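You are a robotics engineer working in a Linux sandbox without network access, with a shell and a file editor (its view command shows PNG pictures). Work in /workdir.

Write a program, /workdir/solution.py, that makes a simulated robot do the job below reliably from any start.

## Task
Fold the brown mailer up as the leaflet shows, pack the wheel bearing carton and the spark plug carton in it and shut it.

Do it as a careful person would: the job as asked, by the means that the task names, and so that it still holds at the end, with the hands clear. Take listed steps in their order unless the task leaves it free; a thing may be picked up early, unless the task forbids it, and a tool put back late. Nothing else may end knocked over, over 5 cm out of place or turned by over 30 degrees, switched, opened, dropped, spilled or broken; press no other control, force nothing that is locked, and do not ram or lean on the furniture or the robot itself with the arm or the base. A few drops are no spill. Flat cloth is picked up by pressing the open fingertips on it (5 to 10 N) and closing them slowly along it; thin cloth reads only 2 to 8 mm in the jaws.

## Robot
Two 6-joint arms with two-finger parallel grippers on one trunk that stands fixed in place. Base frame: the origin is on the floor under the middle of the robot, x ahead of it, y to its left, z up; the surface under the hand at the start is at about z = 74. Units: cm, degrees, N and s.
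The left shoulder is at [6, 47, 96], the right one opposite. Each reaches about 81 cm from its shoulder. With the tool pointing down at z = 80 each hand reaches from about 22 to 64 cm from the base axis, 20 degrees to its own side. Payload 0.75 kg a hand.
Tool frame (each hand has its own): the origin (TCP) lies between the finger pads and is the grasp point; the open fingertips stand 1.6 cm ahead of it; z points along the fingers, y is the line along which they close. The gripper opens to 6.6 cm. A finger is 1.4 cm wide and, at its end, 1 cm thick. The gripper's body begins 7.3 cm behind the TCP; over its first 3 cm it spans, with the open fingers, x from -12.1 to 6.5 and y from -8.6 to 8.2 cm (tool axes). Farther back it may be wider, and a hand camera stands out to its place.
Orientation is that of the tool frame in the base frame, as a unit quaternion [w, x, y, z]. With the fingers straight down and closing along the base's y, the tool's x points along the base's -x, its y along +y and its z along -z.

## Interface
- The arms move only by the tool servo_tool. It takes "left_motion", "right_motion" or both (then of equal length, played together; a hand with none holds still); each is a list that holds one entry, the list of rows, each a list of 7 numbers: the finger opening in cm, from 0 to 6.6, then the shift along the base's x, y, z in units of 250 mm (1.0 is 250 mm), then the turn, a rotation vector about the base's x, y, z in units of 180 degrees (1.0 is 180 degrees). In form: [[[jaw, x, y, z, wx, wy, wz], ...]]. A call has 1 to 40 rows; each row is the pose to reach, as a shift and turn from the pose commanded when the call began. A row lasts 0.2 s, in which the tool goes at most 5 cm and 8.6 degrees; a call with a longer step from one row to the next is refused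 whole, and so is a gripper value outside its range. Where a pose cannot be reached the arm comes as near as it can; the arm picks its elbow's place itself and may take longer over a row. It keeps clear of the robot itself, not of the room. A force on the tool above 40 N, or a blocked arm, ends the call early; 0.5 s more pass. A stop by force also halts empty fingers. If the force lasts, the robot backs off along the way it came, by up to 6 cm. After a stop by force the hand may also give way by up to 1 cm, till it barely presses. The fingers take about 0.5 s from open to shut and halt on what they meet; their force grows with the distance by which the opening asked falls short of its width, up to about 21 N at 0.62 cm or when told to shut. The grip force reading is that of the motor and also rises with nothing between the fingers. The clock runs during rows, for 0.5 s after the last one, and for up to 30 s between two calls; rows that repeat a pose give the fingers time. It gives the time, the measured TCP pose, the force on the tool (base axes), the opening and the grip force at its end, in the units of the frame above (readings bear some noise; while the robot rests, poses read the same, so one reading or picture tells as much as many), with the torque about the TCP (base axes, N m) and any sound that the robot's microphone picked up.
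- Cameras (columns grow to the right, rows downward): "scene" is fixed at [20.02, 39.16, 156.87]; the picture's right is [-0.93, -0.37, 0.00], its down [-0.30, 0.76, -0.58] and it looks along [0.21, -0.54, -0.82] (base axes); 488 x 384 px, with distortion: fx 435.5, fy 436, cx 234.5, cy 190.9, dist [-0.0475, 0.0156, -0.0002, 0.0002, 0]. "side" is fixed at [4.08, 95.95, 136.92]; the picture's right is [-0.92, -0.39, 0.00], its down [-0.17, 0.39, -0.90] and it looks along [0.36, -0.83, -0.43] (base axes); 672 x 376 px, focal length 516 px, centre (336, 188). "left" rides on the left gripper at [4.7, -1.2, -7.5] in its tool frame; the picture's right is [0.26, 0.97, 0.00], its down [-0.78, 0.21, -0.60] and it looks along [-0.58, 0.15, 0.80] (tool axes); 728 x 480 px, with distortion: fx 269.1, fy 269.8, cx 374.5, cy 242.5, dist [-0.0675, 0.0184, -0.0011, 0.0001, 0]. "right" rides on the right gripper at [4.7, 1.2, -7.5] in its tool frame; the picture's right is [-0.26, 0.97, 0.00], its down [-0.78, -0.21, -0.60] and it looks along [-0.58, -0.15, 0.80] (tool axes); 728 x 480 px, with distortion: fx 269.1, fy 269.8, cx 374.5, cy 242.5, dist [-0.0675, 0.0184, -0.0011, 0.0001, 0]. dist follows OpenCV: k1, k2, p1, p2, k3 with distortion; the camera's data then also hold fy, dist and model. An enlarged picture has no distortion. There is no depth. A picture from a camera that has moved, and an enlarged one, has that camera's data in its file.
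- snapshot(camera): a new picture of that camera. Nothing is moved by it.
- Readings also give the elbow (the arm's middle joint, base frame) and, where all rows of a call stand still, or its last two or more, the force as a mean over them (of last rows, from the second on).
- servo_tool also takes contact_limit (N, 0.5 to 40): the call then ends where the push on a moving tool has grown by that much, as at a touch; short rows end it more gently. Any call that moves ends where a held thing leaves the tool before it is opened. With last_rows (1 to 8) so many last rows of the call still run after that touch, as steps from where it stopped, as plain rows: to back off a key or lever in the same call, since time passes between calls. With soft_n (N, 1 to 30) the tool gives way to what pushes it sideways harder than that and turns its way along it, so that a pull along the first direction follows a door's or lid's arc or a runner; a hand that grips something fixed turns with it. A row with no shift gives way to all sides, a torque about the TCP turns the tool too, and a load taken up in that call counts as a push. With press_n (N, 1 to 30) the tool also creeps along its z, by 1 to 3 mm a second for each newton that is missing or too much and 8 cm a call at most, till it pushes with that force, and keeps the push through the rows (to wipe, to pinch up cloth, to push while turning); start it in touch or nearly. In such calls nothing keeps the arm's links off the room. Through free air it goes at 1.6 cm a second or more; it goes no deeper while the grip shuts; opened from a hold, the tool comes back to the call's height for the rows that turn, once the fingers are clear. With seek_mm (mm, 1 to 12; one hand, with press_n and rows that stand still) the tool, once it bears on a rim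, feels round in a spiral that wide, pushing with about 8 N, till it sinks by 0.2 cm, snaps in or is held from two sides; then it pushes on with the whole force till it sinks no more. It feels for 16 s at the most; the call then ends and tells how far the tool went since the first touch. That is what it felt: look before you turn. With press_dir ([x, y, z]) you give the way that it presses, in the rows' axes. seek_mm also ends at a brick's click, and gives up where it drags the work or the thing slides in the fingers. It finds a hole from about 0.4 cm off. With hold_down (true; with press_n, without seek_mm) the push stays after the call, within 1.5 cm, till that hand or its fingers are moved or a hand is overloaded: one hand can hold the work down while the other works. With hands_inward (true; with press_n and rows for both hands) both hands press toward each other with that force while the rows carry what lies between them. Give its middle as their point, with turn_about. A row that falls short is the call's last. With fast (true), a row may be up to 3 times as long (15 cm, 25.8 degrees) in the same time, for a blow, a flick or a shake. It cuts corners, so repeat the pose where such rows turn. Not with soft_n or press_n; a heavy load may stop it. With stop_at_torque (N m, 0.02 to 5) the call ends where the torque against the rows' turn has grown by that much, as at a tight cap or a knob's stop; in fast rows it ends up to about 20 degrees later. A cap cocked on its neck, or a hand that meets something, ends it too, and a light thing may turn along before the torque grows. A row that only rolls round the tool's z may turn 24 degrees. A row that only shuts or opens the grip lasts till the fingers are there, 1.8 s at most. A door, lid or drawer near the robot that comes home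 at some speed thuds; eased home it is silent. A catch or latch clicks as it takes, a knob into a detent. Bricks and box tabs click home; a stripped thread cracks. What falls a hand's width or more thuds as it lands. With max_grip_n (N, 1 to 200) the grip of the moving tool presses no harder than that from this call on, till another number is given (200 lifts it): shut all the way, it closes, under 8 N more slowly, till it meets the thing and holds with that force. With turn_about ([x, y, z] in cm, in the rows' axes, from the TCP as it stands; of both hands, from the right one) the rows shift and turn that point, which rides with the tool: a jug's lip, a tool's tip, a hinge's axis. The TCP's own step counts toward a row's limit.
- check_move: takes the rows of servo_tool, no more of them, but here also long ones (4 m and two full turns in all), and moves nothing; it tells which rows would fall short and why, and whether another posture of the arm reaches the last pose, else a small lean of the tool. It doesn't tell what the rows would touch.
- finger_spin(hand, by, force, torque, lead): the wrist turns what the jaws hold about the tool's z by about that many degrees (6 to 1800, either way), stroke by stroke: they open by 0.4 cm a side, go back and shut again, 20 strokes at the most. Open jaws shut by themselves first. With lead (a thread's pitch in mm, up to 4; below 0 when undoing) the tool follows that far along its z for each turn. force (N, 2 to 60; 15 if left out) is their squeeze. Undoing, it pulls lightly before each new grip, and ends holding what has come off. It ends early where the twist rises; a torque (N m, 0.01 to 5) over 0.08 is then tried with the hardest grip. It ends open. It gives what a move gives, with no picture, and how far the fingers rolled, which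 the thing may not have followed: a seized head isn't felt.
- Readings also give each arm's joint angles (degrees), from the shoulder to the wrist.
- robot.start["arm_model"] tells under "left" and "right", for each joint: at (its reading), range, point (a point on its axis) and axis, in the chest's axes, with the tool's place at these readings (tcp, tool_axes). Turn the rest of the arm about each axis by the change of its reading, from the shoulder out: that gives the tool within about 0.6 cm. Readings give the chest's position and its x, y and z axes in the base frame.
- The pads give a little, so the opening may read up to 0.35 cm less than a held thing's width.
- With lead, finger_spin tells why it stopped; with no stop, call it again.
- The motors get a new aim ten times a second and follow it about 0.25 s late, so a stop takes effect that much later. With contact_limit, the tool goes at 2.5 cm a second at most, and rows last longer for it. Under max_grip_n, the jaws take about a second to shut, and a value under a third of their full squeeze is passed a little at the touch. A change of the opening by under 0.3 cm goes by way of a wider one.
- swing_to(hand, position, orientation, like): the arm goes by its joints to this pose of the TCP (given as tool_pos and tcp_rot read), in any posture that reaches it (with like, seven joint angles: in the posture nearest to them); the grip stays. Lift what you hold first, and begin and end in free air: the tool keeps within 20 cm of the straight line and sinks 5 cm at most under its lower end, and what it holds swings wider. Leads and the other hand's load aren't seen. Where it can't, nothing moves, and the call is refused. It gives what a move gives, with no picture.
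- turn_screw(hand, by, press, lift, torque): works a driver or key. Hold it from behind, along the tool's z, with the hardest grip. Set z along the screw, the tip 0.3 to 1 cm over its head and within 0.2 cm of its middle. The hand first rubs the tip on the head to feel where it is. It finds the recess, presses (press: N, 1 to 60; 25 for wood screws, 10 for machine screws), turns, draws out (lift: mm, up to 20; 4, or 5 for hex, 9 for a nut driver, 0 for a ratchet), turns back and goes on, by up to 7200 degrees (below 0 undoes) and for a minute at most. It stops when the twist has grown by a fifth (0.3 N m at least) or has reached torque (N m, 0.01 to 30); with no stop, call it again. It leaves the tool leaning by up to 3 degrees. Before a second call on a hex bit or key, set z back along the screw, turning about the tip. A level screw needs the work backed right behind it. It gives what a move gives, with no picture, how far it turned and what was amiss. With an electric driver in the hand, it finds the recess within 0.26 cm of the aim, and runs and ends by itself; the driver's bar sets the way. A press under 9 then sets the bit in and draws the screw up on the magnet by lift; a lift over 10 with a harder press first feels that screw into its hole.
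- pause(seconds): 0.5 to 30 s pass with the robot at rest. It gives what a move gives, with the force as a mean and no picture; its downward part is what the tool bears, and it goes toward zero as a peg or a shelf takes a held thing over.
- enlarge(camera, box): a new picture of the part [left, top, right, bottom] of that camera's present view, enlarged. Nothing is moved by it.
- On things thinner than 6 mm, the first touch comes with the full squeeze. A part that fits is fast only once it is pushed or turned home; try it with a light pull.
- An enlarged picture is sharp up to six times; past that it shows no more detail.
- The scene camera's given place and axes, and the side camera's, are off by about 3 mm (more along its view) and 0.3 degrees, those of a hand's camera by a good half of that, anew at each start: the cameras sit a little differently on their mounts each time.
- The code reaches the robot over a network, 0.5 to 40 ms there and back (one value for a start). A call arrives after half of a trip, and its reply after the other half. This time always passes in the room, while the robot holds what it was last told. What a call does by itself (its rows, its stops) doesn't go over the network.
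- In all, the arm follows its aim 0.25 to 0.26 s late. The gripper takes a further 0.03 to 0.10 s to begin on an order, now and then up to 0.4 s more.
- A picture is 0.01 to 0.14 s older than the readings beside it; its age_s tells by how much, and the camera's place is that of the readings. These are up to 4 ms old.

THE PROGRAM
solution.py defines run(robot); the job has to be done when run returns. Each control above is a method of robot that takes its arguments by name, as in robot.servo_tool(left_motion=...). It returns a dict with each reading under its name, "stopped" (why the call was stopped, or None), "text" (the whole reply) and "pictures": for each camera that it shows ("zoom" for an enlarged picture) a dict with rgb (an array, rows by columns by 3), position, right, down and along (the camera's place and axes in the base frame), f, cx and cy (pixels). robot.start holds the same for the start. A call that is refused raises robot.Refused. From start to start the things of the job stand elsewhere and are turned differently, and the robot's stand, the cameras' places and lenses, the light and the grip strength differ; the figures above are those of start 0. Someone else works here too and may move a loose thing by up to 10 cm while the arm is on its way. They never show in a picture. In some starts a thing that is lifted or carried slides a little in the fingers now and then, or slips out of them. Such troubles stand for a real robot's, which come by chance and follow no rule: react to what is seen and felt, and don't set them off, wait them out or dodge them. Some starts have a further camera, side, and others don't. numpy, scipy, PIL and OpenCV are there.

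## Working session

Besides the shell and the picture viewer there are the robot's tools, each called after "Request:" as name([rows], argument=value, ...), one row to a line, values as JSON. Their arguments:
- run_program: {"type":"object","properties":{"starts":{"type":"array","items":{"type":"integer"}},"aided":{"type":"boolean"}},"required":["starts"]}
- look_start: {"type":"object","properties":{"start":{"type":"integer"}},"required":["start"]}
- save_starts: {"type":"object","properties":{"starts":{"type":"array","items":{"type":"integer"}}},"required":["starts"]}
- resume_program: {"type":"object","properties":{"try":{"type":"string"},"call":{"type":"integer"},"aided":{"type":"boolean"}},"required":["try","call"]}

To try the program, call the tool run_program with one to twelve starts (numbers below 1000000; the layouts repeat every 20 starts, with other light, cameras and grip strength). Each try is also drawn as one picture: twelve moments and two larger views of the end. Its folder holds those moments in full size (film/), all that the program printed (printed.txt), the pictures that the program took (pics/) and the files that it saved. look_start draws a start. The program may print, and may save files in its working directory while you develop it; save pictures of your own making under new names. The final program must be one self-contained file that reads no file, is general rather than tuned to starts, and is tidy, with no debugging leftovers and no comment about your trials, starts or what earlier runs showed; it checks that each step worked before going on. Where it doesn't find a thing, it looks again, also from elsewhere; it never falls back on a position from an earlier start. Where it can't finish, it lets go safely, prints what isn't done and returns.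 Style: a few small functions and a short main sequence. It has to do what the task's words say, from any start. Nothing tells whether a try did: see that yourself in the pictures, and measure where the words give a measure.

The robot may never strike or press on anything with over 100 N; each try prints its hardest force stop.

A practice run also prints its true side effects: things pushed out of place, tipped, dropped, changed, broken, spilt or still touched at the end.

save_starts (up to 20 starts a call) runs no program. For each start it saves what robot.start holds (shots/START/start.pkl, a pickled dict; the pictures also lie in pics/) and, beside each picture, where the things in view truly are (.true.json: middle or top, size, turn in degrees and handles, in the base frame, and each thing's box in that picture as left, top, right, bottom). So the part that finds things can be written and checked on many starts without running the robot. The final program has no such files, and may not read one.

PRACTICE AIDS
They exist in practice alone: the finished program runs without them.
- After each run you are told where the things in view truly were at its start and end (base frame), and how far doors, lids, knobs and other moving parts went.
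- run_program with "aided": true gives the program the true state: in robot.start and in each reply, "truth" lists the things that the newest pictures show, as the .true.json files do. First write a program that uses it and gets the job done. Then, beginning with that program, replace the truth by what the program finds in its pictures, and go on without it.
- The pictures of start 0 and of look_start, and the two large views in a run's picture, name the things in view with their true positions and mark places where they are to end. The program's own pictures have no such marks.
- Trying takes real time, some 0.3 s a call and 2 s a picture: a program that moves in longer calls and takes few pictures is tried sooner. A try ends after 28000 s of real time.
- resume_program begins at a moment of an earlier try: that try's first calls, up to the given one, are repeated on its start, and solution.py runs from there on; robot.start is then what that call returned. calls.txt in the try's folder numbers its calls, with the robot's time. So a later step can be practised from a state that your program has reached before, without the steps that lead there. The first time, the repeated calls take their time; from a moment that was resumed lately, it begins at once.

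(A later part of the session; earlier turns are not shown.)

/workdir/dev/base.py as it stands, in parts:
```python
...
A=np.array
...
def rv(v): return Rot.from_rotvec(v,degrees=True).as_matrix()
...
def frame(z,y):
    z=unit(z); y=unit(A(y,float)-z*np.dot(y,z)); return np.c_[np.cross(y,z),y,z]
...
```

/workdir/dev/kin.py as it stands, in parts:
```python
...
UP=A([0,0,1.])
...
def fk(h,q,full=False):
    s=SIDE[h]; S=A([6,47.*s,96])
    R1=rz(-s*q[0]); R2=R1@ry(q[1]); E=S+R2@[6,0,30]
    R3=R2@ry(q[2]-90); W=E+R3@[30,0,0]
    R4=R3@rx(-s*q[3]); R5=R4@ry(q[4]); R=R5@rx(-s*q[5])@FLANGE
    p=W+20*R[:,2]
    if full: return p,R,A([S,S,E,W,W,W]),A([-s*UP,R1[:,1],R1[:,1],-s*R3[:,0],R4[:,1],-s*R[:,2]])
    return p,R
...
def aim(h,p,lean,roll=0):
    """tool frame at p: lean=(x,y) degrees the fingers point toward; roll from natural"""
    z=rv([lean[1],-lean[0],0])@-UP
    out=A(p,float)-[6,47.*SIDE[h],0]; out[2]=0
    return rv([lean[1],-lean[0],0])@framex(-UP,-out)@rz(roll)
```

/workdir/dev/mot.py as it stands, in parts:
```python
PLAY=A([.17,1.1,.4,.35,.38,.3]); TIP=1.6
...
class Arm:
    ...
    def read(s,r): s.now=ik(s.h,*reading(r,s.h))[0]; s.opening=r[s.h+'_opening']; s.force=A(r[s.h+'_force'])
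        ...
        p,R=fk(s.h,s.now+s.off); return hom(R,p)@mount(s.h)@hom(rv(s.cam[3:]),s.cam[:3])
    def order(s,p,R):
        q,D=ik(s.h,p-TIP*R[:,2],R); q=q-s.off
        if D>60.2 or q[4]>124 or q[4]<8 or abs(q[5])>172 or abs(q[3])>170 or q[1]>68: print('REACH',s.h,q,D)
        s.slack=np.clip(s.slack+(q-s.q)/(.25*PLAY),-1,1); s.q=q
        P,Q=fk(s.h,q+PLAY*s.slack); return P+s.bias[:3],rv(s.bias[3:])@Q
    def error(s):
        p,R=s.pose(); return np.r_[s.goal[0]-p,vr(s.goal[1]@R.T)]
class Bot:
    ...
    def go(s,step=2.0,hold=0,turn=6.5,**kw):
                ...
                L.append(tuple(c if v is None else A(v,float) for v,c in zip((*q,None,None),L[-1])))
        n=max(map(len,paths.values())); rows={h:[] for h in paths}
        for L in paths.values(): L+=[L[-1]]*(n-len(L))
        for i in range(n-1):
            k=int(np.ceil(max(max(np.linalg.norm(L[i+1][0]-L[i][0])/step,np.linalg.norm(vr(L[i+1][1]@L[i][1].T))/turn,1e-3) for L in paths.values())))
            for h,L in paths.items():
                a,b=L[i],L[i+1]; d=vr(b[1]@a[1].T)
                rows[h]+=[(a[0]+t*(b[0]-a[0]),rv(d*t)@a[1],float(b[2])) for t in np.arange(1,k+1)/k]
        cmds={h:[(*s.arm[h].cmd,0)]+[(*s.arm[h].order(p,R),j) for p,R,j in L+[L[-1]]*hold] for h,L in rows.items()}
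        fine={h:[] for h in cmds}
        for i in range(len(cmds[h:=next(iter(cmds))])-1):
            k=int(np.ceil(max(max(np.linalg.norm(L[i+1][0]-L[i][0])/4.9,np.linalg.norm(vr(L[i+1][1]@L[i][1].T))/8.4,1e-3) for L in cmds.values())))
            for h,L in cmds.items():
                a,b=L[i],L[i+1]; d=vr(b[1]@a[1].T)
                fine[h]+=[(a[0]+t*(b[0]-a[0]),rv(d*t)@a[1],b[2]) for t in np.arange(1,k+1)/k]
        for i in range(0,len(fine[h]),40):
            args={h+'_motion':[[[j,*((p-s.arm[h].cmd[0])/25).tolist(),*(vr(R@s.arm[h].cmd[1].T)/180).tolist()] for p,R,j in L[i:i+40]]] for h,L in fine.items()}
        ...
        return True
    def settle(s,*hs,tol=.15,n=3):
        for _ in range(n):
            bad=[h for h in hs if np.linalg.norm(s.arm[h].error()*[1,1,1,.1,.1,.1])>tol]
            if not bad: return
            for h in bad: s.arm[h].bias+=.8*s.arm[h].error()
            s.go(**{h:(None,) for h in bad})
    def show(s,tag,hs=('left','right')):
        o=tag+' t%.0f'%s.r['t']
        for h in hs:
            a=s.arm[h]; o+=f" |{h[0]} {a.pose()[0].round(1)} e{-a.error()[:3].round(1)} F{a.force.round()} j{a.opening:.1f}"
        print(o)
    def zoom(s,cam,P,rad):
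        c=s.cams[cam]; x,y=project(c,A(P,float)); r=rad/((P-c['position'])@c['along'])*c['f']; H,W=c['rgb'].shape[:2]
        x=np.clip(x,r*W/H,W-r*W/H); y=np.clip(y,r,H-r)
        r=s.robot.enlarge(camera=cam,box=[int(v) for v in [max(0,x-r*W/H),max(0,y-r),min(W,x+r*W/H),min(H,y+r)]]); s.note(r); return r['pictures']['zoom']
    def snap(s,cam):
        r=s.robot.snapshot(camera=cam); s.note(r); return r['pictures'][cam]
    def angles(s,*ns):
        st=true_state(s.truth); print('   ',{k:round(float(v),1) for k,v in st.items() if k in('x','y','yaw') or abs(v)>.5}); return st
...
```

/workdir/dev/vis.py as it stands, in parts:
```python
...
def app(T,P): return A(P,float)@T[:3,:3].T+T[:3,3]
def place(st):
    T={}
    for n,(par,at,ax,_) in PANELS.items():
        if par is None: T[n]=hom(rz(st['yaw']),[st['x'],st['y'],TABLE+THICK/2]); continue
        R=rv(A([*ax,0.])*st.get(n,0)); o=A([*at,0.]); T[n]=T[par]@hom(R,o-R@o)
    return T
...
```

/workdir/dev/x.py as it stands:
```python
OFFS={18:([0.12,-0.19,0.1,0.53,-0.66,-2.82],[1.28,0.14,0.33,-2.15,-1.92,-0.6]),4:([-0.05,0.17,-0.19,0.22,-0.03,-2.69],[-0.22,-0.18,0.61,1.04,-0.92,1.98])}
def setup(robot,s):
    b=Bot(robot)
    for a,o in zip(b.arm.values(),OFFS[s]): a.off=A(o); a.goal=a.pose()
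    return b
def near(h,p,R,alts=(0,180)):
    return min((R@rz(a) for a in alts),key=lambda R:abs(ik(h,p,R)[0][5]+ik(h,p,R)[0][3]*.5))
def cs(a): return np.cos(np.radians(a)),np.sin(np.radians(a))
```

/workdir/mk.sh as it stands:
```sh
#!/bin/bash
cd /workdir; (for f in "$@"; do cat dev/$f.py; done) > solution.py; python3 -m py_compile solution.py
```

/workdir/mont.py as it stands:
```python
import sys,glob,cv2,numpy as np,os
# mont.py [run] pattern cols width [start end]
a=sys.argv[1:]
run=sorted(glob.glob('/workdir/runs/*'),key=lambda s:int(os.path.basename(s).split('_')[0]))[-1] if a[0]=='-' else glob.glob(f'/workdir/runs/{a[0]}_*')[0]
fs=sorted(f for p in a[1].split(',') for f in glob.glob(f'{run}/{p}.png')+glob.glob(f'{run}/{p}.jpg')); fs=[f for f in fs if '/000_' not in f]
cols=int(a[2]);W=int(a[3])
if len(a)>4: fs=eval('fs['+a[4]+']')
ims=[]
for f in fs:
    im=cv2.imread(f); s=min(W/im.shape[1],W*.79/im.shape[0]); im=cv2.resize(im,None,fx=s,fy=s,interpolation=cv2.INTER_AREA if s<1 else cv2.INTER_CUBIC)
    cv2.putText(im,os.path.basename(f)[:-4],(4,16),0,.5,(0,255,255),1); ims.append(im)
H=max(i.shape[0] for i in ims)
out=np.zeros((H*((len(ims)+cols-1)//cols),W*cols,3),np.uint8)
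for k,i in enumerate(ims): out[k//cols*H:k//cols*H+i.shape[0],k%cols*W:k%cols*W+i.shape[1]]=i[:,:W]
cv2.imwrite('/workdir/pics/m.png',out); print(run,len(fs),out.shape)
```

View /workdir/pics/m.png

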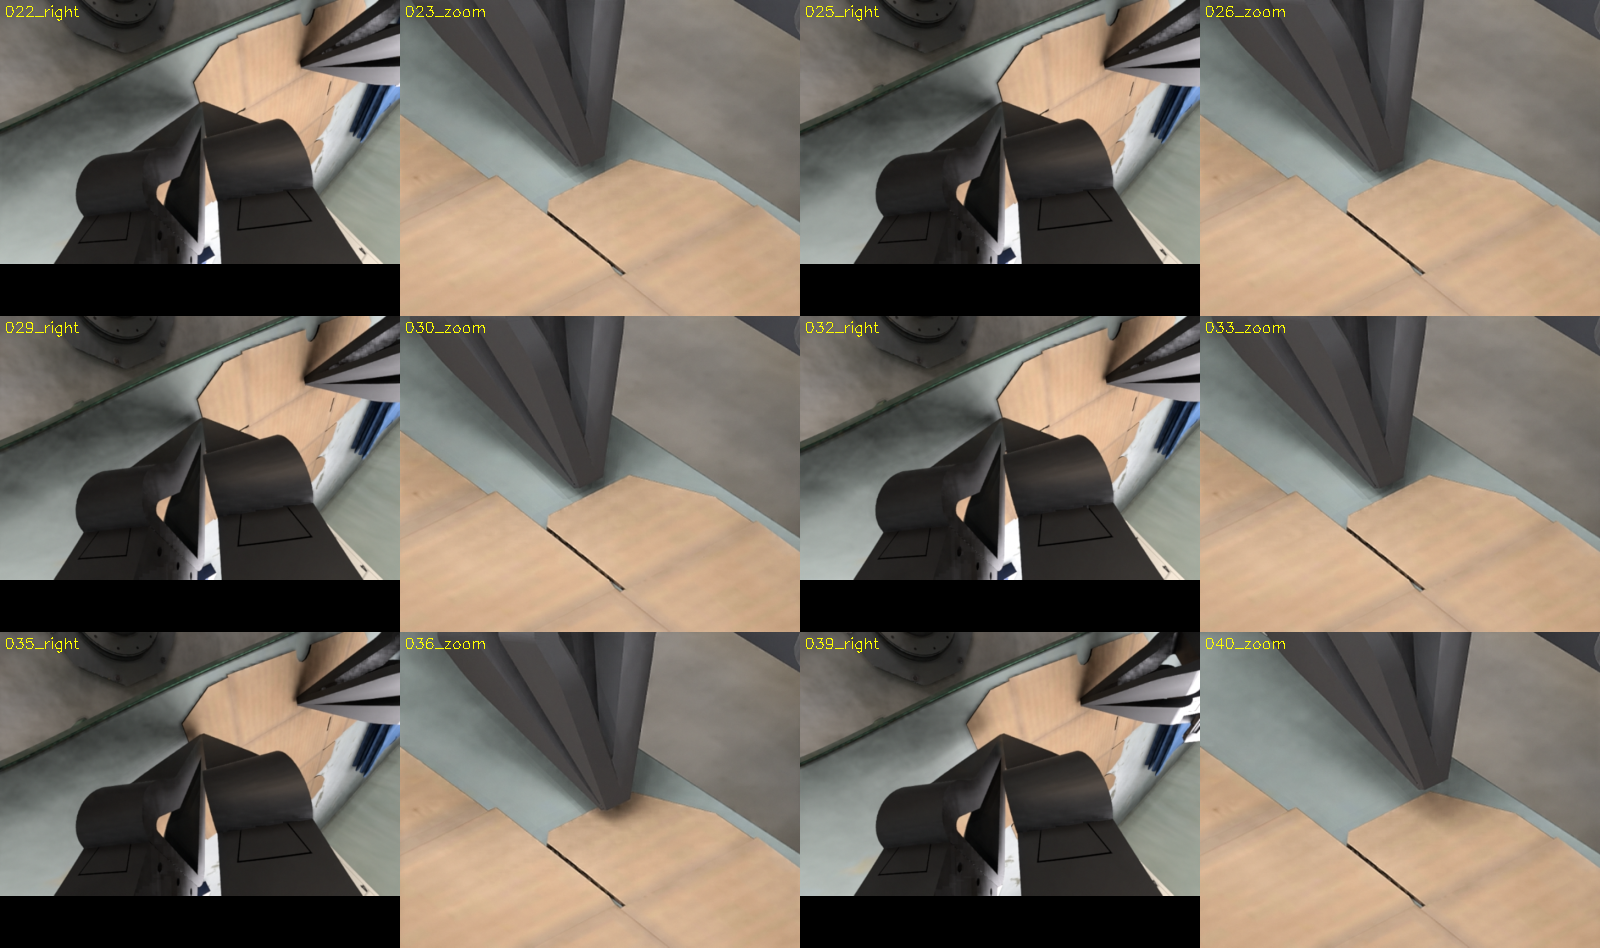

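```bash
cd /workdir; cat > t.py <<'E'
import glob
for f in ('base','kin','vis'): exec(open(f'dev/{f}.py').read())
o=pickle.load(open(glob.glob('runs/006*/fr.pkl')[0],'rb'))
def jac(h,q):
    p,R,pt,ax=fk(h,q,True); return np.vstack([np.cross(ax,p-pt).T/100,ax.T])
for k in range(6):
    g=o[k*14:k*14+14]; E=A([r[2]-r[1] for r in g]); T=A([jac(r[0],r[2]).T@np.r_[r[3],r[4]] for r in g])
    print('tau mid',(T.max(0)+T.min(0))/2,'half',np.ptp(T,axis=0)/2,'kp Nm/rad',(np.degrees([np.polyfit(E[:,j],T[:,j],1)[0] for j in range(6)])).round())
    if k==0: print(T.T)
E
python3 t.py
```

```text
tau mid [-0.13  0.61  0.22  0.03 -0.12 -0.01] half [0.62 1.49 4.87 0.29 3.79 0.09] kp Nm/rad [ -8. -23. 598.  -0. 459.   3.]
[[ 0.4  -0.75  0.29  0.3   0.49 -0.01  0.33 -0.61  0.01  0.06  0.41  0.36  0.3  -0.14]
 [ 1.12  1.65  0.29 -0.61 -0.88  0.16  0.21  0.03  0.08  2.11  0.96  0.85  1.02  0.43]
 [ 4.83  5.09  3.5  -2.73 -4.61 -4.55 -4.47 -4.65 -4.61  3.54  3.96  4.55  4.57  4.06]
 [ 0.11 -0.09  0.15  0.02  0.1  -0.02  0.19  0.01  0.33 -0.26 -0.15 -0.09 -0.04 -0.05]
 [ 3.62  3.67  2.88 -2.13 -3.48 -3.9  -3.69 -3.91 -3.89  2.08  2.95  3.45  3.43  3.28]
 [ 0.06  0.08  0.03 -0.03 -0.07 -0.1  -0.1  -0.06 -0.07  0.03  0.03  0.04  0.03  0.06]]
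tau mid [-0.09  0.67  0.22 -0.05 -0.21 -0.02] half [0.82 1.45 3.11 0.59 1.29 0.11] kp Nm/rad [-141.   65.  329.   -4.  117.    1.]
tau mid [0.11 0.5  0.43 0.03 0.17 0.01] half [1.25 1.32 3.87 0.1  1.99 0.1 ] kp Nm/rad [ 215.   34.  353.   -0. -260.   -0.]
tau mid [ 0.25  0.61  0.26 -0.08 -0.09  0.  ] half [0.97 1.48 4.9  0.34 3.35 0.05] kp Nm/rad [ -75.  -26.  588.   38. -461.   -2.]
tau mid [-0.02  0.57 -0.03 -0.04 -0.16 -0.02] half [1.62 1.49 2.76 0.53 1.18 0.08] kp Nm/rad [ 314.   61.  318.   -7. -124.   -2.]
tau mid [-0.12  0.68  0.25 -0.04  0.22 -0.  ] half [1.36 1.84 3.12 0.35 1.66 0.12] kp Nm/rad [ -92.   61.  276.   12. -124.    0.]
```

```bash
cd /workdir; cat >> dev/x.py <<'E'
def touch(b,h,p,depth=.12):
    """lower the tip at p until it stays depth above its order"""
    a=b.arm[h]; p=A(p,float); b.go(**{h:(p+.9*UP,)},step=.8); b.settle(h,tol=.1)
    for z in np.arange(.55,-1.2,-.17):
        b.go(**{h:(p+z*UP,)}); 
        if -a.error()[2]>depth+.05: break
    b.show('touch %.2f'%z,[h]); return p[2]+z
E
cat > dev/e5.py <<'E'
def run(robot):
    b=setup(robot,18); st=b.angles(); M=place(st)['base']; W=lambda u,v,z:app(M,[u,v,z-THICK/2]); D=lambda *d:M[:3,:3]@d
    p=W(-2,-2,3); b.go(left=(p,aim('left',p,(5,-15)),0),step=3); touch(b,'left',W(-2,-2,0),.7)
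    for tilt,jaw,xin in ((0,0,0),(20,0,0),(20,3,0),(20,0,1)):
        b.zoom('scene',W(0,0,0),20); st=b.angles(); M=place(st)['base']
        c,s=cs(tilt); p=W(13,-7,3); R=near('right',p,(framex if xin else frame)(D(-s,0,-c),D(1,0,0)))
        o=-R[:,1]*np.sign(R[:,1]@D(1,0,0))*jaw/2
        b.go(right=(p+o,R,jaw),step=3); z=touch(b,'right',W(13+.4*xin,-7,0)+o)-74-o[2]
        for u in (12.4,12.1):
            b.go(right=(W(u+.4*xin,-7,z)+o,),step=.15); b.show('r %s'%u,['right'])
        b.zoom('scene',W(12,-7,0),5)
        for th in (7,15,30):
            c,s=cs(th); b.go(right=(W(8.34+3.75*c+.4*xin,-7,z+3.75*s)+o,),step=.2); b.show('r %s'%th,['right']); b.zoom('scene',W(12,-7,0),5); b.angles()
        b.go(right=(W(14,-7,4),))
E
./mk.sh base kin vis mot x e5
```

```text
(no output)
```

Request:
run_program(starts=[18], aided=true)

```text
start 18: the program ran to its end; ended at 74 s after 90 calls; force stops 1, the hardest at 40 N; side effects: mailer is still touched; picture: runs/009_start18/film.png
truly, at the start (base frame, cm): brown mailer middle [33.3, -0.6, 74.1], turned -94.0 degrees; wheel bearing carton middle [47.2, -22.3, 74.8], turned 144.0 degrees; brown mailer inside top [33.7, -0.6, 74.2], turned -94.0 degrees; spark plug carton middle [37.2, -27.0, 75.0], turned 60.0 degrees; brown mailer back wall middle [40.8, -1.1, 74.1], turned to -0.0 degrees (shut 90.0, open 0.0); brown mailer left outer wall middle [34.0, 10.9, 74.1], turned to -0.0 degrees (shut 90.0, open 0.0); brown mailer left back ear middle [41.3, 9.2, 74.1], turned to 0.0 degrees (shut 90.0, open 0.0); brown mailer right inner wall middle [32.1, -18.4, 74.1], turned to -0.0 degrees (shut 90.0, open 0.0); brown mailer front wall middle [25.8, -0.1, 74.1], turned to 0.0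 degrees (shut 90.0, open 0.0); brown mailer left wall top middle [34.2, 14.1, 74.1], turned to -0.0 degrees (shut 90.0, open 0.0); brown mailer left front ear middle [26.6, 10.2, 74.1], turned to -0.0 degrees (shut 90.0, open 0.0); brown mailer right wall top middle [32.3, -15.3, 74.1], turned to -0.0 degrees (shut 90.0, open 0.0); brown mailer right lid wing middle [47.6, -11.5, 74.1], turned to 0.0 degrees (shut 90.0, open 0.0); brown mailer left inner wall middle [34.4, 17.2, 74.1], turned to -0.0 degrees (shut 90.0, open 0.0); brown mailer lid middle [48.2, -1.6, 74.1], turned to -0.0 degrees (shut 90.0, open 0.0); brown mailer right back ear middle [39.9, -11.4, 74.1], turned to 0.0 degrees (shut 90.0, open 0.0)
truly, at the end (base frame, cm): brown mailer middle [33.5, -1.1, 74.1], turned -94.0 degrees; wheel bearing carton middle [47.2, -22.3, 74.8], turned 144.0 degrees; brown mailer inside top [33.9, -1.2, 74.2], turned -94.0 degrees; spark plug carton middle [37.2, -27.0, 75.0], turned 60.0 degrees; brown mailer front wall middle [26.0, -0.7, 74.1], turned to 0.0 degrees (shut 90.0, open 0.0); brown mailer right front ear middle [25.5, -11.0, 74.1], turned to 0.0 degrees (shut 90.0, open 0.0); brown mailer right wall top middle [32.6, -15.8, 74.1], turned to -0.0 degrees (shut 90.0, open 0.0); brown mailer right outer wall middle [32.8, -12.7, 74.1], turned to 0.0 degrees (shut 90.0, open 0.0); brown mailer left outer wall middle [34.3, 10.4, 74.1], turned to 0.0 degrees (shut 90.0, open 0.0); brown mailer left front ear middle [26.8, 9.6, 74.1], turned to 0.0 degrees (shut 90.0, open 0.0); brown mailer right inner wall middle [32.4, -18.9, 74.1], turned to -0.0 degrees (shut 90.0, open 0.0); brown mailer back wall middle [41.1, -1.6, 74.1], turned to -0.0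 degrees (shut 90.0, open 0.0); brown mailer left back ear middle [41.5, 8.7, 74.1], turned to 0.0 degrees (shut 90.0, open 0.0); brown mailer left wall top middle [34.5, 13.6, 74.1], turned to -0.0 degrees (shut 90.0, open 0.0); brown mailer right back ear middle [40.2, -11.9, 74.1], turned to 0.0 degrees (shut 90.0, open 0.0); brown mailer left inner wall middle [34.6, 16.7, 74.1], turned to -0.0 degrees (shut 90.0, open 0.0)
truly, parts that move: brown mailer back wall turns from 90 (shut) to 0 (open) degrees: -0 at the start, -0 to -0 on the way, -0 at the end; brown mailer left outer wall turns from 90 (shut) to 0 (open) degrees: -0 at the start, -0 to -0 on the way, 0 at the end; brown mailer left back ear turns from 90 (shut) to 0 (open) degrees: 0 at the start, 0 to 0 on the way, 0 at the end; brown mailer right inner wall turns from 90 (shut) to 0 (open) degrees: -0 at the start, -0 to -0 on the way, -0 at the end; brown mailer front wall turns from 90 (shut) to 0 (open) degrees: 0 at the start, 0 to 0 on the way, 0 at the end; brown mailer left wall top turns from 90 (shut) to 0 (open) degrees: -0 at the start, -0 to -0 on the way, -0 at the end; brown mailer left front ear turns from 90 (shut) to 0 (open) degrees: -0 at the start, -0 to -0 on the way, 0 at the end; brown mailer right wall top turns from 90 (shut) to 0 (open) degrees: -0 at the start, -0 to -0 on the way, -0 at the end
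, 'yaw': -93.7}
touch -0.13 t21 |r [ 25.6 -13.5  74.1] e[ 0.1 -0.   0.2] F[-6. -9. 10.] j0.0
r 12.4 t23 |r [ 26.  -12.8  74.1] e[0.4 0.  0.3] F[ -6. -14.   6.] j0.0
r 12.1 t24 |r [ 26.1 -12.5  74.1] e[ 0.4 -0.   0.3] F[ -6. -13.   5.] j0.0
r 7 t25 |r [ 26.1 -12.2  74.7] e[0.4 0.3 0.3] F[-0. -2. -8.] j0.0
    {'x': 33.5, 'y': -1.1, 'yaw': -93.6}
r 15 t26 |r [ 26.1 -12.   75.2] e[0.4 0.3 0.3] F[-1. -3. -8.] j0.0
    {'x': 33.5, 'y': -1.1, 'yaw': -93.6}
r 30 t28 |r [ 26.1 -11.7  76. ] e[0.4 0.3 0.2] F[-1. -3. -8.] j0.0
    {'x': 33.5, 'y': -1.1, 'yaw': -93.5}
    {'x': 33.5, 'y': -1.1, 'yaw': -93.5}
touch 0.04 t37 |r [ 25.5 -13.8  74.2] e[-0.2 -0.2  0.2] F[-3. -7. 11.] j0.0
r 12.4 t38 |r [ 25.5 -13.7  74.2] e[-0.2 -0.7  0.1] F[ -8. -24.  17.] j0.0
STOP stopped in row 3 (right hand): the force on the tool passed its limit at 40 N (the readings are from after the stop); the commanded pose is now the measured one []
r 12.1 t39 |r [ 25.7 -13.1  74.4] e[-0. -0. -0.] F[3. 3. 0.] j0.0
r 7 t41 |r [ 25.6 -13.3  74.2] e[-0.2 -0.6 -0.3] F[ -8. -13.  12.] j0.0
    {'x': 33.5, 'y': -1.2, 'yaw': -93.6}
r 15 t42 |r [ 25.6 -13.2  74.6] e[-0.2 -0.6 -0.4] F[-2. -3. -7.] j0.0
    {'x': 33.5, 'y': -1.2, 'yaw': -93.6}
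r 30 t43 |r [ 25.6 -12.8  75.5] e[-0.2 -0.6 -0.4] F[-2. -2. -8.] j0.0
    {'x': 33.5, 'y': -1.2, 'yaw': -93.6}
    {'x': 33.5, 'y': -1.2, 'yaw': -93.6}
touch 0.55 t49 |r [ 25.9 -12.   75.3] e[0.1 0.3 0.2] F[ 2. -1.  2.] j3.0
r 12.4 t51 |r [ 25.9 -11.4  75.5] e[0.1 0.3 0.5] F[-3. -4.  4.] j3.0
r 12.1 t52 |r [ 25.9 -11.2  75.4] e[0.1 0.2 0.4] F[-7. -9.  4.] j3.0
r 7 t53 |r [ 26.  -11.   76.1] e[0.1 0.4 0.6] F[-1. -2. -7.] j3.0
    {'x': 33.5, 'y': -1.2, 'yaw': -93.6}
r 15 t54 |r [ 26.1 -10.9  76.7] e[0.3 0.4 0.6] F[-2. -3. -8.] j3.0
    {'x': 33.5, 'y': -1.2, 'yaw': -93.6}
r 30 t56 |r [ 26.1 -10.5  77.5] e[0.2 0.4 0.6] F[-1. -3. -8.] j3.0
    {'x': 33.5, 'y': -1.2, 'yaw': -93.6}
    {'x': 33.5, 'y': -1.2, 'yaw': -93.6}
touch -0.13 t67 |r [ 25.6 -14.1  74.1] e[-0.1 -0.   0.3] F[-3. -8. 15.] j0.0
r 12.4 t68 |r [ 25.7 -13.9  74.1] e[-0.  -0.4  0.3] F[-10. -26.  24.] j0.0
r 12.1 t70 |r [ 25.8 -13.6  74.2] e[ 0.  -0.4  0.3] F[ -9. -25.  22.] j0.0
r 7 t71 |r [ 25.5 -13.   74.4] e[-0.3  0.2  0.1] F[-1. -1. -8.] j0.0
    {'x': 33.5, 'y': -1.1, 'yaw': -93.6}
r 15 t72 |r [ 25.5 -12.9  74.9] e[-0.2  0.1  0.1] F[-1. -1. -8.] j0.0
    {'x': 33.5, 'y': -1.1, 'yaw': -93.6}
r 30 t73 |r [ 25.6 -12.7  75.8] e[-0.1  0.   0.1] F[-2. -2. -8.] j0.0
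    {'x': 33.5, 'y': -1.1, 'yaw': -93.6}
```

```bash
cd /workdir; python3 mont.py - 'pics/*' 5 330; head -14 runs/009*/printed.txt
```

```text
/workdir/runs/009_start18 20 (1040, 1650, 3)
    {'x': 33.3, 'y': -0.6, 'yaw': -93.7}
touch -0.47 t11 |l [31.6  1.  74.3] e[ 0.2 -0.5  0.8] F[-8. 13. 12.] j0.0
    {'x': 33.4, 'y': -0.9, 'yaw': -93.7}
touch -0.13 t21 |r [ 25.6 -13.5  74.1] e[ 0.1 -0.   0.2] F[-6. -9. 10.] j0.0
r 12.4 t23 |r [ 26.  -12.8  74.1] e[0.4 0.  0.3] F[ -6. -14.   6.] j0.0
r 12.1 t24 |r [ 26.1 -12.5  74.1] e[ 0.4 -0.   0.3] F[ -6. -13.   5.] j0.0
r 7 t25 |r [ 26.1 -12.2  74.7] e[0.4 0.3 0.3] F[-0. -2. -8.] j0.0
    {'x': 33.5, 'y': -1.1, 'yaw': -93.6}
r 15 t26 |r [ 26.1 -12.   75.2] e[0.4 0.3 0.3] F[-1. -3. -8.] j0.0
    {'x': 33.5, 'y': -1.1, 'yaw': -93.6}
r 30 t28 |r [ 26.1 -11.7  76. ] e[0.4 0.3 0.2] F[-1. -3. -8.] j0.0
    {'x': 33.5, 'y': -1.1, 'yaw': -93.5}
    {'x': 33.5, 'y': -1.1, 'yaw': -93.5}
touch 0.04 t37 |r [ 25.5 -13.8  74.2] e[-0.2 -0.2  0.2] F[-3. -7. 11.] j0.0
```

View /workdir/pics/m.png

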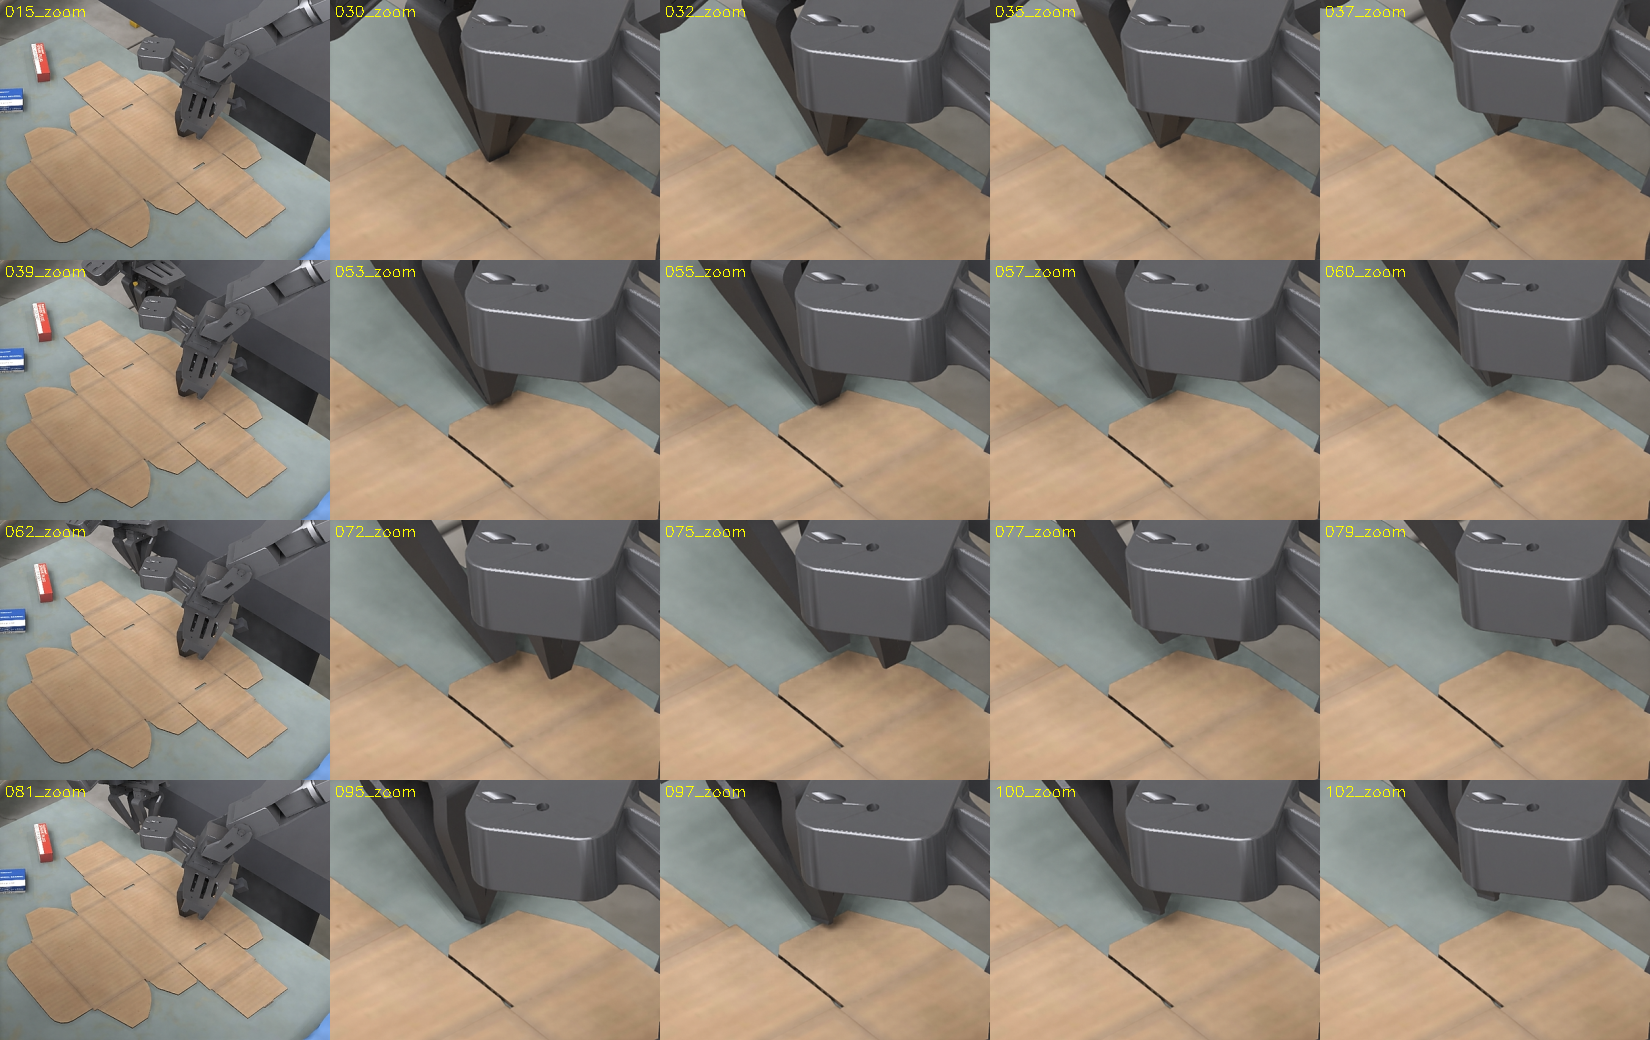

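```bash
cd /workdir; python3 - <<'E'
s=open('dev/mot.py').read()
s=s.replace("""        s.slack=np.clip(s.slack+(q-s.q)/(.25*PLAY),-1,1); s.q=q
        P,Q=fk(s.h,q+PLAY*s.slack); return P+s.bias[:3],rv(s.bias[3:])@Q""","""        s.slack=np.clip(s.slack+(q-s.q)/.04,-1,1); q0=s.q; s.q=q; play=PLAY.copy(); play[1]=.48+.0125*D
        P,Q=fk(s.h,(q0 if tense else q)+play*s.slack*(.8 if tense else 1))
        if tense: s.q=q0
        return P+s.bias[:3],rv(s.bias[3:])@Q""").replace("def order(s,p,R):","def order(s,p,R,tense=False):")
s=s.replace("cmds={h:[(*s.arm[h].cmd,0)]+[","cmds={h:[(*s.arm[h].cmd,0)]+([(*s.arm[h].order(*L[0][:2],True),L[0][2])] if step<1 else [])+[")
a=s.index("    def settle"); b=s.index("    def show")
s=s[:a]+"""    def learn(s,*hs):
        for h in hs: s.arm[h].bias+=.8*s.arm[h].error()
"""+s[b:]
open('dev/mot.py','w').write(s)
s=open('dev/x.py').read(); s=s[:s.index('def touch')]+'''def touch(b,h,p,depth=.2,R=None,jaw=None):
    p=A(p,float); b.go(**{h:(p+3.5*UP,R,jaw)},step=3.5)
    for z in (2,.7): b.go(**{h:(p+z*UP,)},step=.7); b.show(' appr',[h]); b.learn(h)
    b.go(**{h:(p-depth*UP,)},step=.4); b.show('touch',[h])
'''
open('dev/x.py','w').write(s)
E
cat > dev/e5.py <<'E'
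def run(robot):
    b=setup(robot,18); st=b.angles(); M=place(st)['base']; W=lambda u,v,z:app(M,[u,v,z-THICK/2]); D=lambda *d:M[:3,:3]@d
    p=W(-2,-2,3); touch(b,'left',W(-2,-2,0),.5,aim('left',p,(5,-15)),0)
    for tilt,grip,v0,edge,ln in ((8,6,-7,12.47,4.1),(8,12,-7,12.47,4.1),(8,6,2.5,20.62,5.66)):
        b.zoom('scene',W(0,0,0),20); st=b.angles(); M=place(st)['base']; jaw=5
        c,s=cs(tilt); p=W(edge,v0,3); R=near('right',p,frame(D(-s,0,-c),D(1,0,0)))
        o=-R[:,1]*np.sign(R[:,1]@D(1,0,0))*jaw/2
        touch(b,'right',W(edge+.5,v0,0)+o,.1,R,jaw); b.snap('right')
        b.go(right=(None,None,0),max_grip_n=grip,hold=3); b.show('shut',['right']); print(b.r['right_finger_force']); b.snap('right')
        for z,u in ((.3,0),(1,-.1),(2,-.3),(3,-.6)):
            b.go(right=(W(edge+.5+u,v0,z)+o,),step=.2); b.show('r %s'%z,['right']); b.snap('right'); b.angles()
        b.go(right=(None,None,5)); b.go(right=(W(edge,v0,6),)); b.zoom('scene',W(12,-5,0),10); b.angles()
E
./mk.sh base kin vis mot x e5
```

```text
(no output)
```

Request:
run_program(starts=[18], aided=true)

```text
start 18: the program ran to its end; ended at 68 s after 61 calls; force stops 0; side effects: mailer is still touched; picture: runs/010_start18/film.png
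truly, at the start (base frame, cm): brown mailer middle [33.3, -0.6, 74.1], turned -94.0 degrees; wheel bearing carton middle [47.2, -22.3, 74.8], turned 144.0 degrees; brown mailer inside top [33.7, -0.6, 74.2], turned -94.0 degrees; spark plug carton middle [37.2, -27.0, 75.0], turned 60.0 degrees; brown mailer back wall middle [40.8, -1.1, 74.1], turned to -0.0 degrees (shut 90.0, open 0.0); brown mailer left outer wall middle [34.0, 10.9, 74.1], turned to -0.0 degrees (shut 90.0, open 0.0); brown mailer left back ear middle [41.3, 9.2, 74.1], turned to 0.0 degrees (shut 90.0, open 0.0); brown mailer right inner wall middle [32.1, -18.4, 74.1], turned to -0.0 degrees (shut 90.0, open 0.0); brown mailer front wall middle [25.8, -0.1, 74.1], turned to 0.0 degrees (shut 90.0, open 0.0); brown mailer left wall top middle [34.2, 14.1, 74.1], turned to -0.0 degrees (shut 90.0, open 0.0); brown mailer left front ear middle [26.6, 10.2, 74.1], turned to -0.0 degrees (shut 90.0, open 0.0); brown mailer right wall top middle [32.3, -15.3, 74.1], turned to -0.0 degrees (shut 90.0, open 0.0); brown mailer right lid wing middle [47.6, -11.5, 74.1], turned to 0.0 degrees (shut 90.0, open 0.0); brown mailer left inner wall middle [34.4, 17.2, 74.1], turned to -0.0 degrees (shut 90.0, open 0.0); brown mailer lid middle [48.2, -1.6, 74.1], turned to -0.0 degrees (shut 90.0, open 0.0); brown mailer right back ear middle [39.9, -11.4, 74.1], turned to 0.0 degrees (shut 90.0, open 0.0)
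truly, at the end (base frame, cm): brown mailer middle [33.6, -1.2, 74.1], turned -94.0 degrees; wheel bearing carton middle [47.2, -22.3, 74.8], turned 144.0 degrees; brown mailer inside top [34.0, -1.3, 74.2], turned -94.0 degrees; spark plug carton middle [37.2, -27.0, 75.0], turned 60.0 degrees; brown mailer front wall middle [26.1, -0.7, 74.1], turned to 0.0 degrees (shut 90.0, open 0.0); brown mailer right inner wall middle [32.3, -19.0, 74.1], turned to -0.0 degrees (shut 90.0, open 0.0); brown mailer left outer wall middle [34.4, 10.3, 74.1], turned to 0.0 degrees (shut 90.0, open 0.0); brown mailer left front ear middle [27.0, 9.6, 74.1], turned to 0.0 degrees (shut 90.0, open 0.0); brown mailer right wall top middle [32.5, -15.9, 74.1], turned to -0.0 degrees (shut 90.0, open 0.0); brown mailer back wall middle [41.1, -1.8, 74.1], turned to -0.0 degrees (shut 90.0, open 0.0); brown mailer right outer wall middle [32.8, -12.8, 74.1], turned to 0.1 degrees (shut 90.0, open 0.0); brown mailer left back ear middle [41.7, 8.5, 74.1], turned to 0.0 degrees (shut 90.0, open 0.0); brown mailer left wall top middle [34.7, 13.4, 74.1], turned to -0.0 degrees (shut 90.0, open 0.0); brown mailer right front ear middle [25.5, -11.0, 74.1], turned to 0.0 degrees (shut 90.0, open 0.0); brown mailer right back ear middle [40.2, -12.1, 74.1], turned to 0.0 degrees (shut 90.0, open 0.0); brown mailer left inner wall middle [34.9, 16.5, 74.1], turned to -0.0 degrees (shut 90.0, open 0.0)
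truly, parts that move: brown mailer back wall turns from 90 (shut) to 0 (open) degrees: -0 at the start, -0 to -0 on the way, -0 at the end; brown mailer left outer wall turns from 90 (shut) to 0 (open) degrees: -0 at the start, -0 to -0 on the way, 0 at the end; brown mailer left back ear turns from 90 (shut) to 0 (open) degrees: 0 at the start, 0 to 0 on the way, 0 at the end; brown mailer right inner wall turns from 90 (shut) to 0 (open) degrees: -0 at the start, -0 to -0 on the way, -0 at the end; brown mailer front wall turns from 90 (shut) to 0 (open) degrees: 0 at the start, 0 to 0.2 on the way, 0 at the end; brown mailer left wall top turns from 90 (shut) to 0 (open) degrees: -0 at the start, -0 to -0 on the way, -0 at the end; brown mailer left front ear turns from 90 (shut) to 0 (open) degrees: -0 at the start, -0 to -0 on the way, 0 at the end; brown mailer right wall top turns from 90 (shut) to 0 (open) degrees: -0 at the start, -0 to -0 on the way, -0 at the end
-6. 12.  6.] j0.0
touch t7 |l [31.7  1.  74.3] e[ 0.3 -0.6  0.8] F[-6. 10. 10.] j0.0
    {'x': 33.5, 'y': -1.0, 'yaw': -93.5}
 appr t11 |r [ 25.7 -11.3  76.3] e[-0.2 -0.3 -0.1] F[4. 4. 5.] j5.0
 appr t12 |r [ 25.4 -11.4  74.8] e[-0.5 -0.4 -0.2] F[-3. -4.  5.] j5.0
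touch t13 |r [ 25.6 -11.3  74.4] e[-0.2 -0.2  0.1] F[-6. -9. 14.] j5.0
shut t19 |r [ 25.6 -11.4  74.4] e[-0.2 -0.4  0.1] F[ -8. -13.  16.] j4.7
3.8
r 0.3 t20 |r [ 25.7 -11.5  74.4] e[-0.2 -0.5 -0.3] F[-2. -3. -8.] j3.5
    {'x': 33.6, 'y': -1.2, 'yaw': -93.6}
r 1 t22 |r [ 26.2 -10.8  75.4] e[0.3 0.1 0. ] F[-2. -4. -7.] j0.1
    {'x': 33.6, 'y': -1.2, 'yaw': -93.6}
r 2 t24 |r [ 26.1 -10.8  76.2] e[ 0.3 -0.1 -0.1] F[-1. -4. -8.] j0.0
    {'x': 33.6, 'y': -1.2, 'yaw': -93.5}
r 3 t26 |r [ 26.2 -10.4  77.3] e[ 0.3  0.  -0.1] F[-1. -3. -9.] j0.0
    {'x': 33.6, 'y': -1.2, 'yaw': -93.5}
    {'x': 33.6, 'y': -1.2, 'yaw': -93.5}
    {'x': 33.6, 'y': -1.2, 'yaw': -93.5}
 appr t31 |r [ 26.3 -11.   76.5] e[0.4 0.2 0.2] F[3. 3. 4.] j5.0
 appr t32 |r [ 26.  -11.3  75. ] e[ 0.  -0.1 -0. ] F[3. 4. 5.] j5.0
touch t33 |r [ 25.7 -11.5  74.4] e[-0.2 -0.3  0.1] F[-3. -6. 12.] j5.0
shut t39 |r [ 25.7 -12.2  74.2] e[-0.2 -1.  -0. ] F[ -3. -15.  26.] j3.3
9.4
r 0.3 t40 |r [ 25.7 -12.2  74.2] e[-0.3 -1.  -0.4] F[ 3.  0. -6.] j2.3
    {'x': 33.6, 'y': -1.2, 'yaw': -93.9}
r 1 t42 |r [ 25.9 -11.3  75.2] e[-0.1 -0.2 -0.1] F[-0. -2. -9.] j0.0
    {'x': 33.6, 'y': -1.2, 'yaw': -94.2}
r 2 t44 |r [ 25.9 -11.2  76.2] e[-0.  -0.2 -0.2] F[-1. -4. -9.] j0.0
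    {'x': 33.6, 'y': -1.2, 'yaw': -94.2}
r 3 t46 |r [ 26.  -10.8  77.1] e[-0.  -0.2 -0.2] F[-1. -4. -8.] j0.0
    {'x': 33.6, 'y': -1.2, 'yaw': -94.2}
    {'x': 33.6, 'y': -1.2, 'yaw': -94.2}
    {'x': 33.6, 'y': -1.2, 'yaw': -94.2}
 appr t51 |r [ 34.6 -19.9  76.4] e[-0.1  0.1  0.1] F[4. 3. 5.] j5.0
 appr t52 |r [ 34.7 -19.9  75. ] e[-0.  0. -0.] F[2. 3. 4.] j5.0
touch t53 |r [ 34.8 -20.2  74.3] e[ 0.  -0.2  0.1] F[ 0. -1. 10.] j5.0
shut t59 |r [ 34.8 -20.6  74.2] e[ 0.  -0.6 -0. ] F[-2. -8. 16.] j4.0
3.8
r 0.3 t60 |r [ 34.6 -20.5  74.5] e[-0.1 -0.5 -0.1] F[ 8.  6. -6.] j2.8
    {'x': 33.6, 'y': -1.2, 'yaw': -94.2}
r 1 t62 |r [ 34.7 -20.1  75.3] e[-0.1 -0.2 -0.1] F[-3. -3. -8.] j0.0
    {'x': 33.6, 'y': -1.2, 'yaw': -94.2}
r 2 t64 |r [ 34.7 -19.9  76.2] e[-0.1 -0.2 -0.1] F[-3. -2. -8.] j0.0
    {'x': 33.6, 'y': -1.2, 'yaw': -94.2}
r 3 t66 |r [ 34.8 -19.6  77.2] e[-0.  -0.2 -0.2] F[-3. -4. -8.] j0.0
    {'x': 33.6, 'y': -1.2, 'yaw': -94.2}
    {'x': 33.6, 'y': -1.2, 'yaw': -94.2}
```

```bash
cd /workdir; python3 mont.py - 'pics/*' 8 240; head -20 runs/010*/printed.txt
```

```text
/workdir/runs/010_start18 24 (567, 1920, 3)
    {'x': 33.3, 'y': -0.6, 'yaw': -93.7}
 appr t4 |l [31.   2.  75.9] e[-0.4  0.5 -0.1] F[ 0. -2.  5.] j0.0
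 appr t5 |l [31.1  2.1 74.4] e[-0.3  0.6 -0.3] F[-6. 12.  6.] j0.0
touch t7 |l [31.7  1.  74.3] e[ 0.3 -0.6  0.8] F[-6. 10. 10.] j0.0
    {'x': 33.5, 'y': -1.0, 'yaw': -93.5}
 appr t11 |r [ 25.7 -11.3  76.3] e[-0.2 -0.3 -0.1] F[4. 4. 5.] j5.0
 appr t12 |r [ 25.4 -11.4  74.8] e[-0.5 -0.4 -0.2] F[-3. -4.  5.] j5.0
touch t13 |r [ 25.6 -11.3  74.4] e[-0.2 -0.2  0.1] F[-6. -9. 14.] j5.0
shut t19 |r [ 25.6 -11.4  74.4] e[-0.2 -0.4  0.1] F[ -8. -13.  16.] j4.7
3.8
r 0.3 t20 |r [ 25.7 -11.5  74.4] e[-0.2 -0.5 -0.3] F[-2. -3. -8.] j3.5
    {'x': 33.6, 'y': -1.2, 'yaw': -93.6}
r 1 t22 |r [ 26.2 -10.8  75.4] e[0.3 0.1 0. ] F[-2. -4. -7.] j0.1
    {'x': 33.6, 'y': -1.2, 'yaw': -93.6}
r 2 t24 |r [ 26.1 -10.8  76.2] e[ 0.3 -0.1 -0.1] F[-1. -4. -8.] j0.0
    {'x': 33.6, 'y': -1.2, 'yaw': -93.5}
r 3 t26 |r [ 26.2 -10.4  77.3] e[ 0.3  0.  -0.1] F[-1. -3. -9.] j0.0
    {'x': 33.6, 'y': -1.2, 'yaw': -93.5}
    {'x': 33.6, 'y': -1.2, 'yaw': -93.5}
    {'x': 33.6, 'y': -1.2, 'yaw': -93.5}
```

View /workdir/pics/m.png

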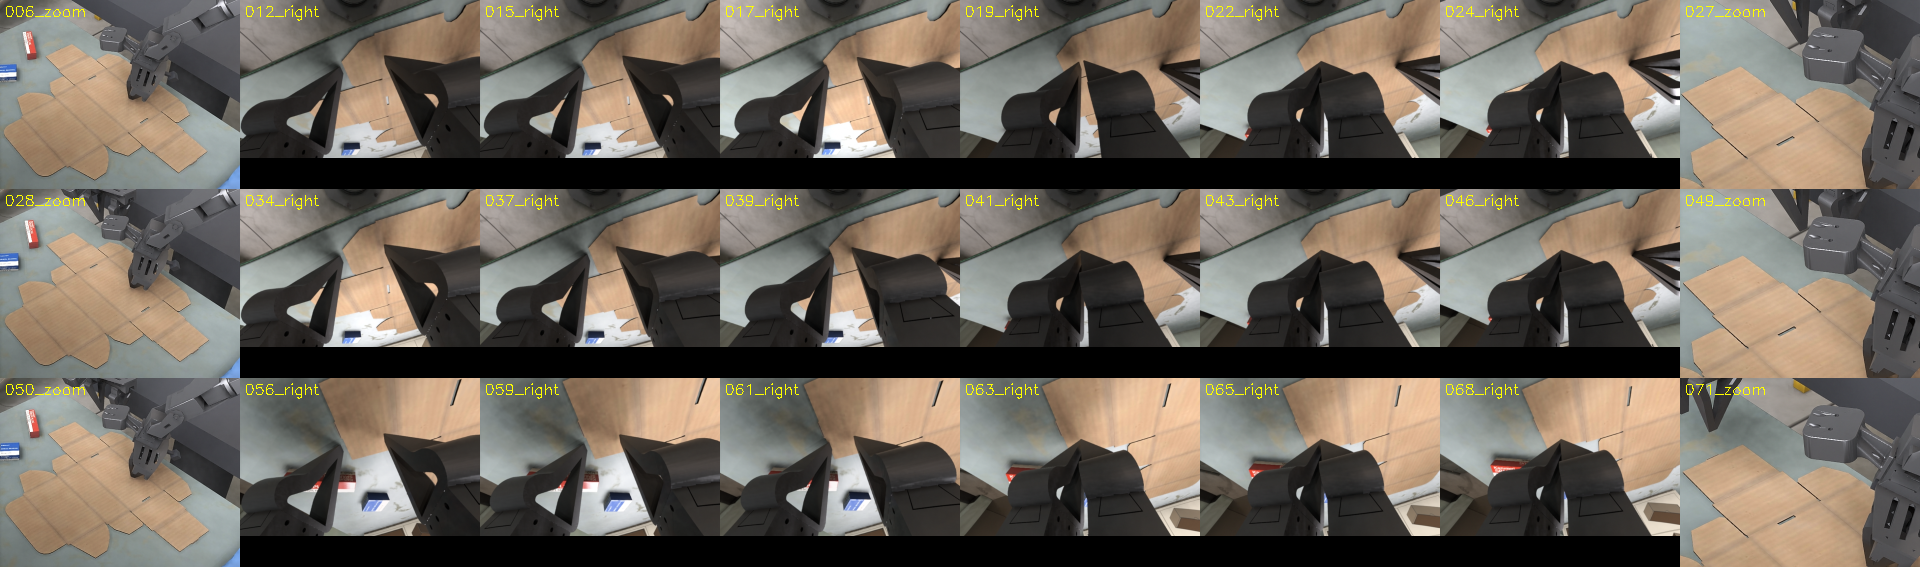

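```bash
cd /workdir; python3 -c "
import cv2,numpy as np,glob
d=glob.glob('runs/010*')[0]
ims=[cv2.resize(cv2.imread(f'{d}/pics/{i:03d}_right.png')[140:260,250:430],None,fx=3,fy=3,interpolation=cv2.INTER_CUBIC) for i in (34,37,39,56,59,61)]
cv2.imwrite('pics/m.png',np.vstack([np.hstack(ims[:3]),np.hstack(ims[3:])]))"
```

```text
(no output)
```

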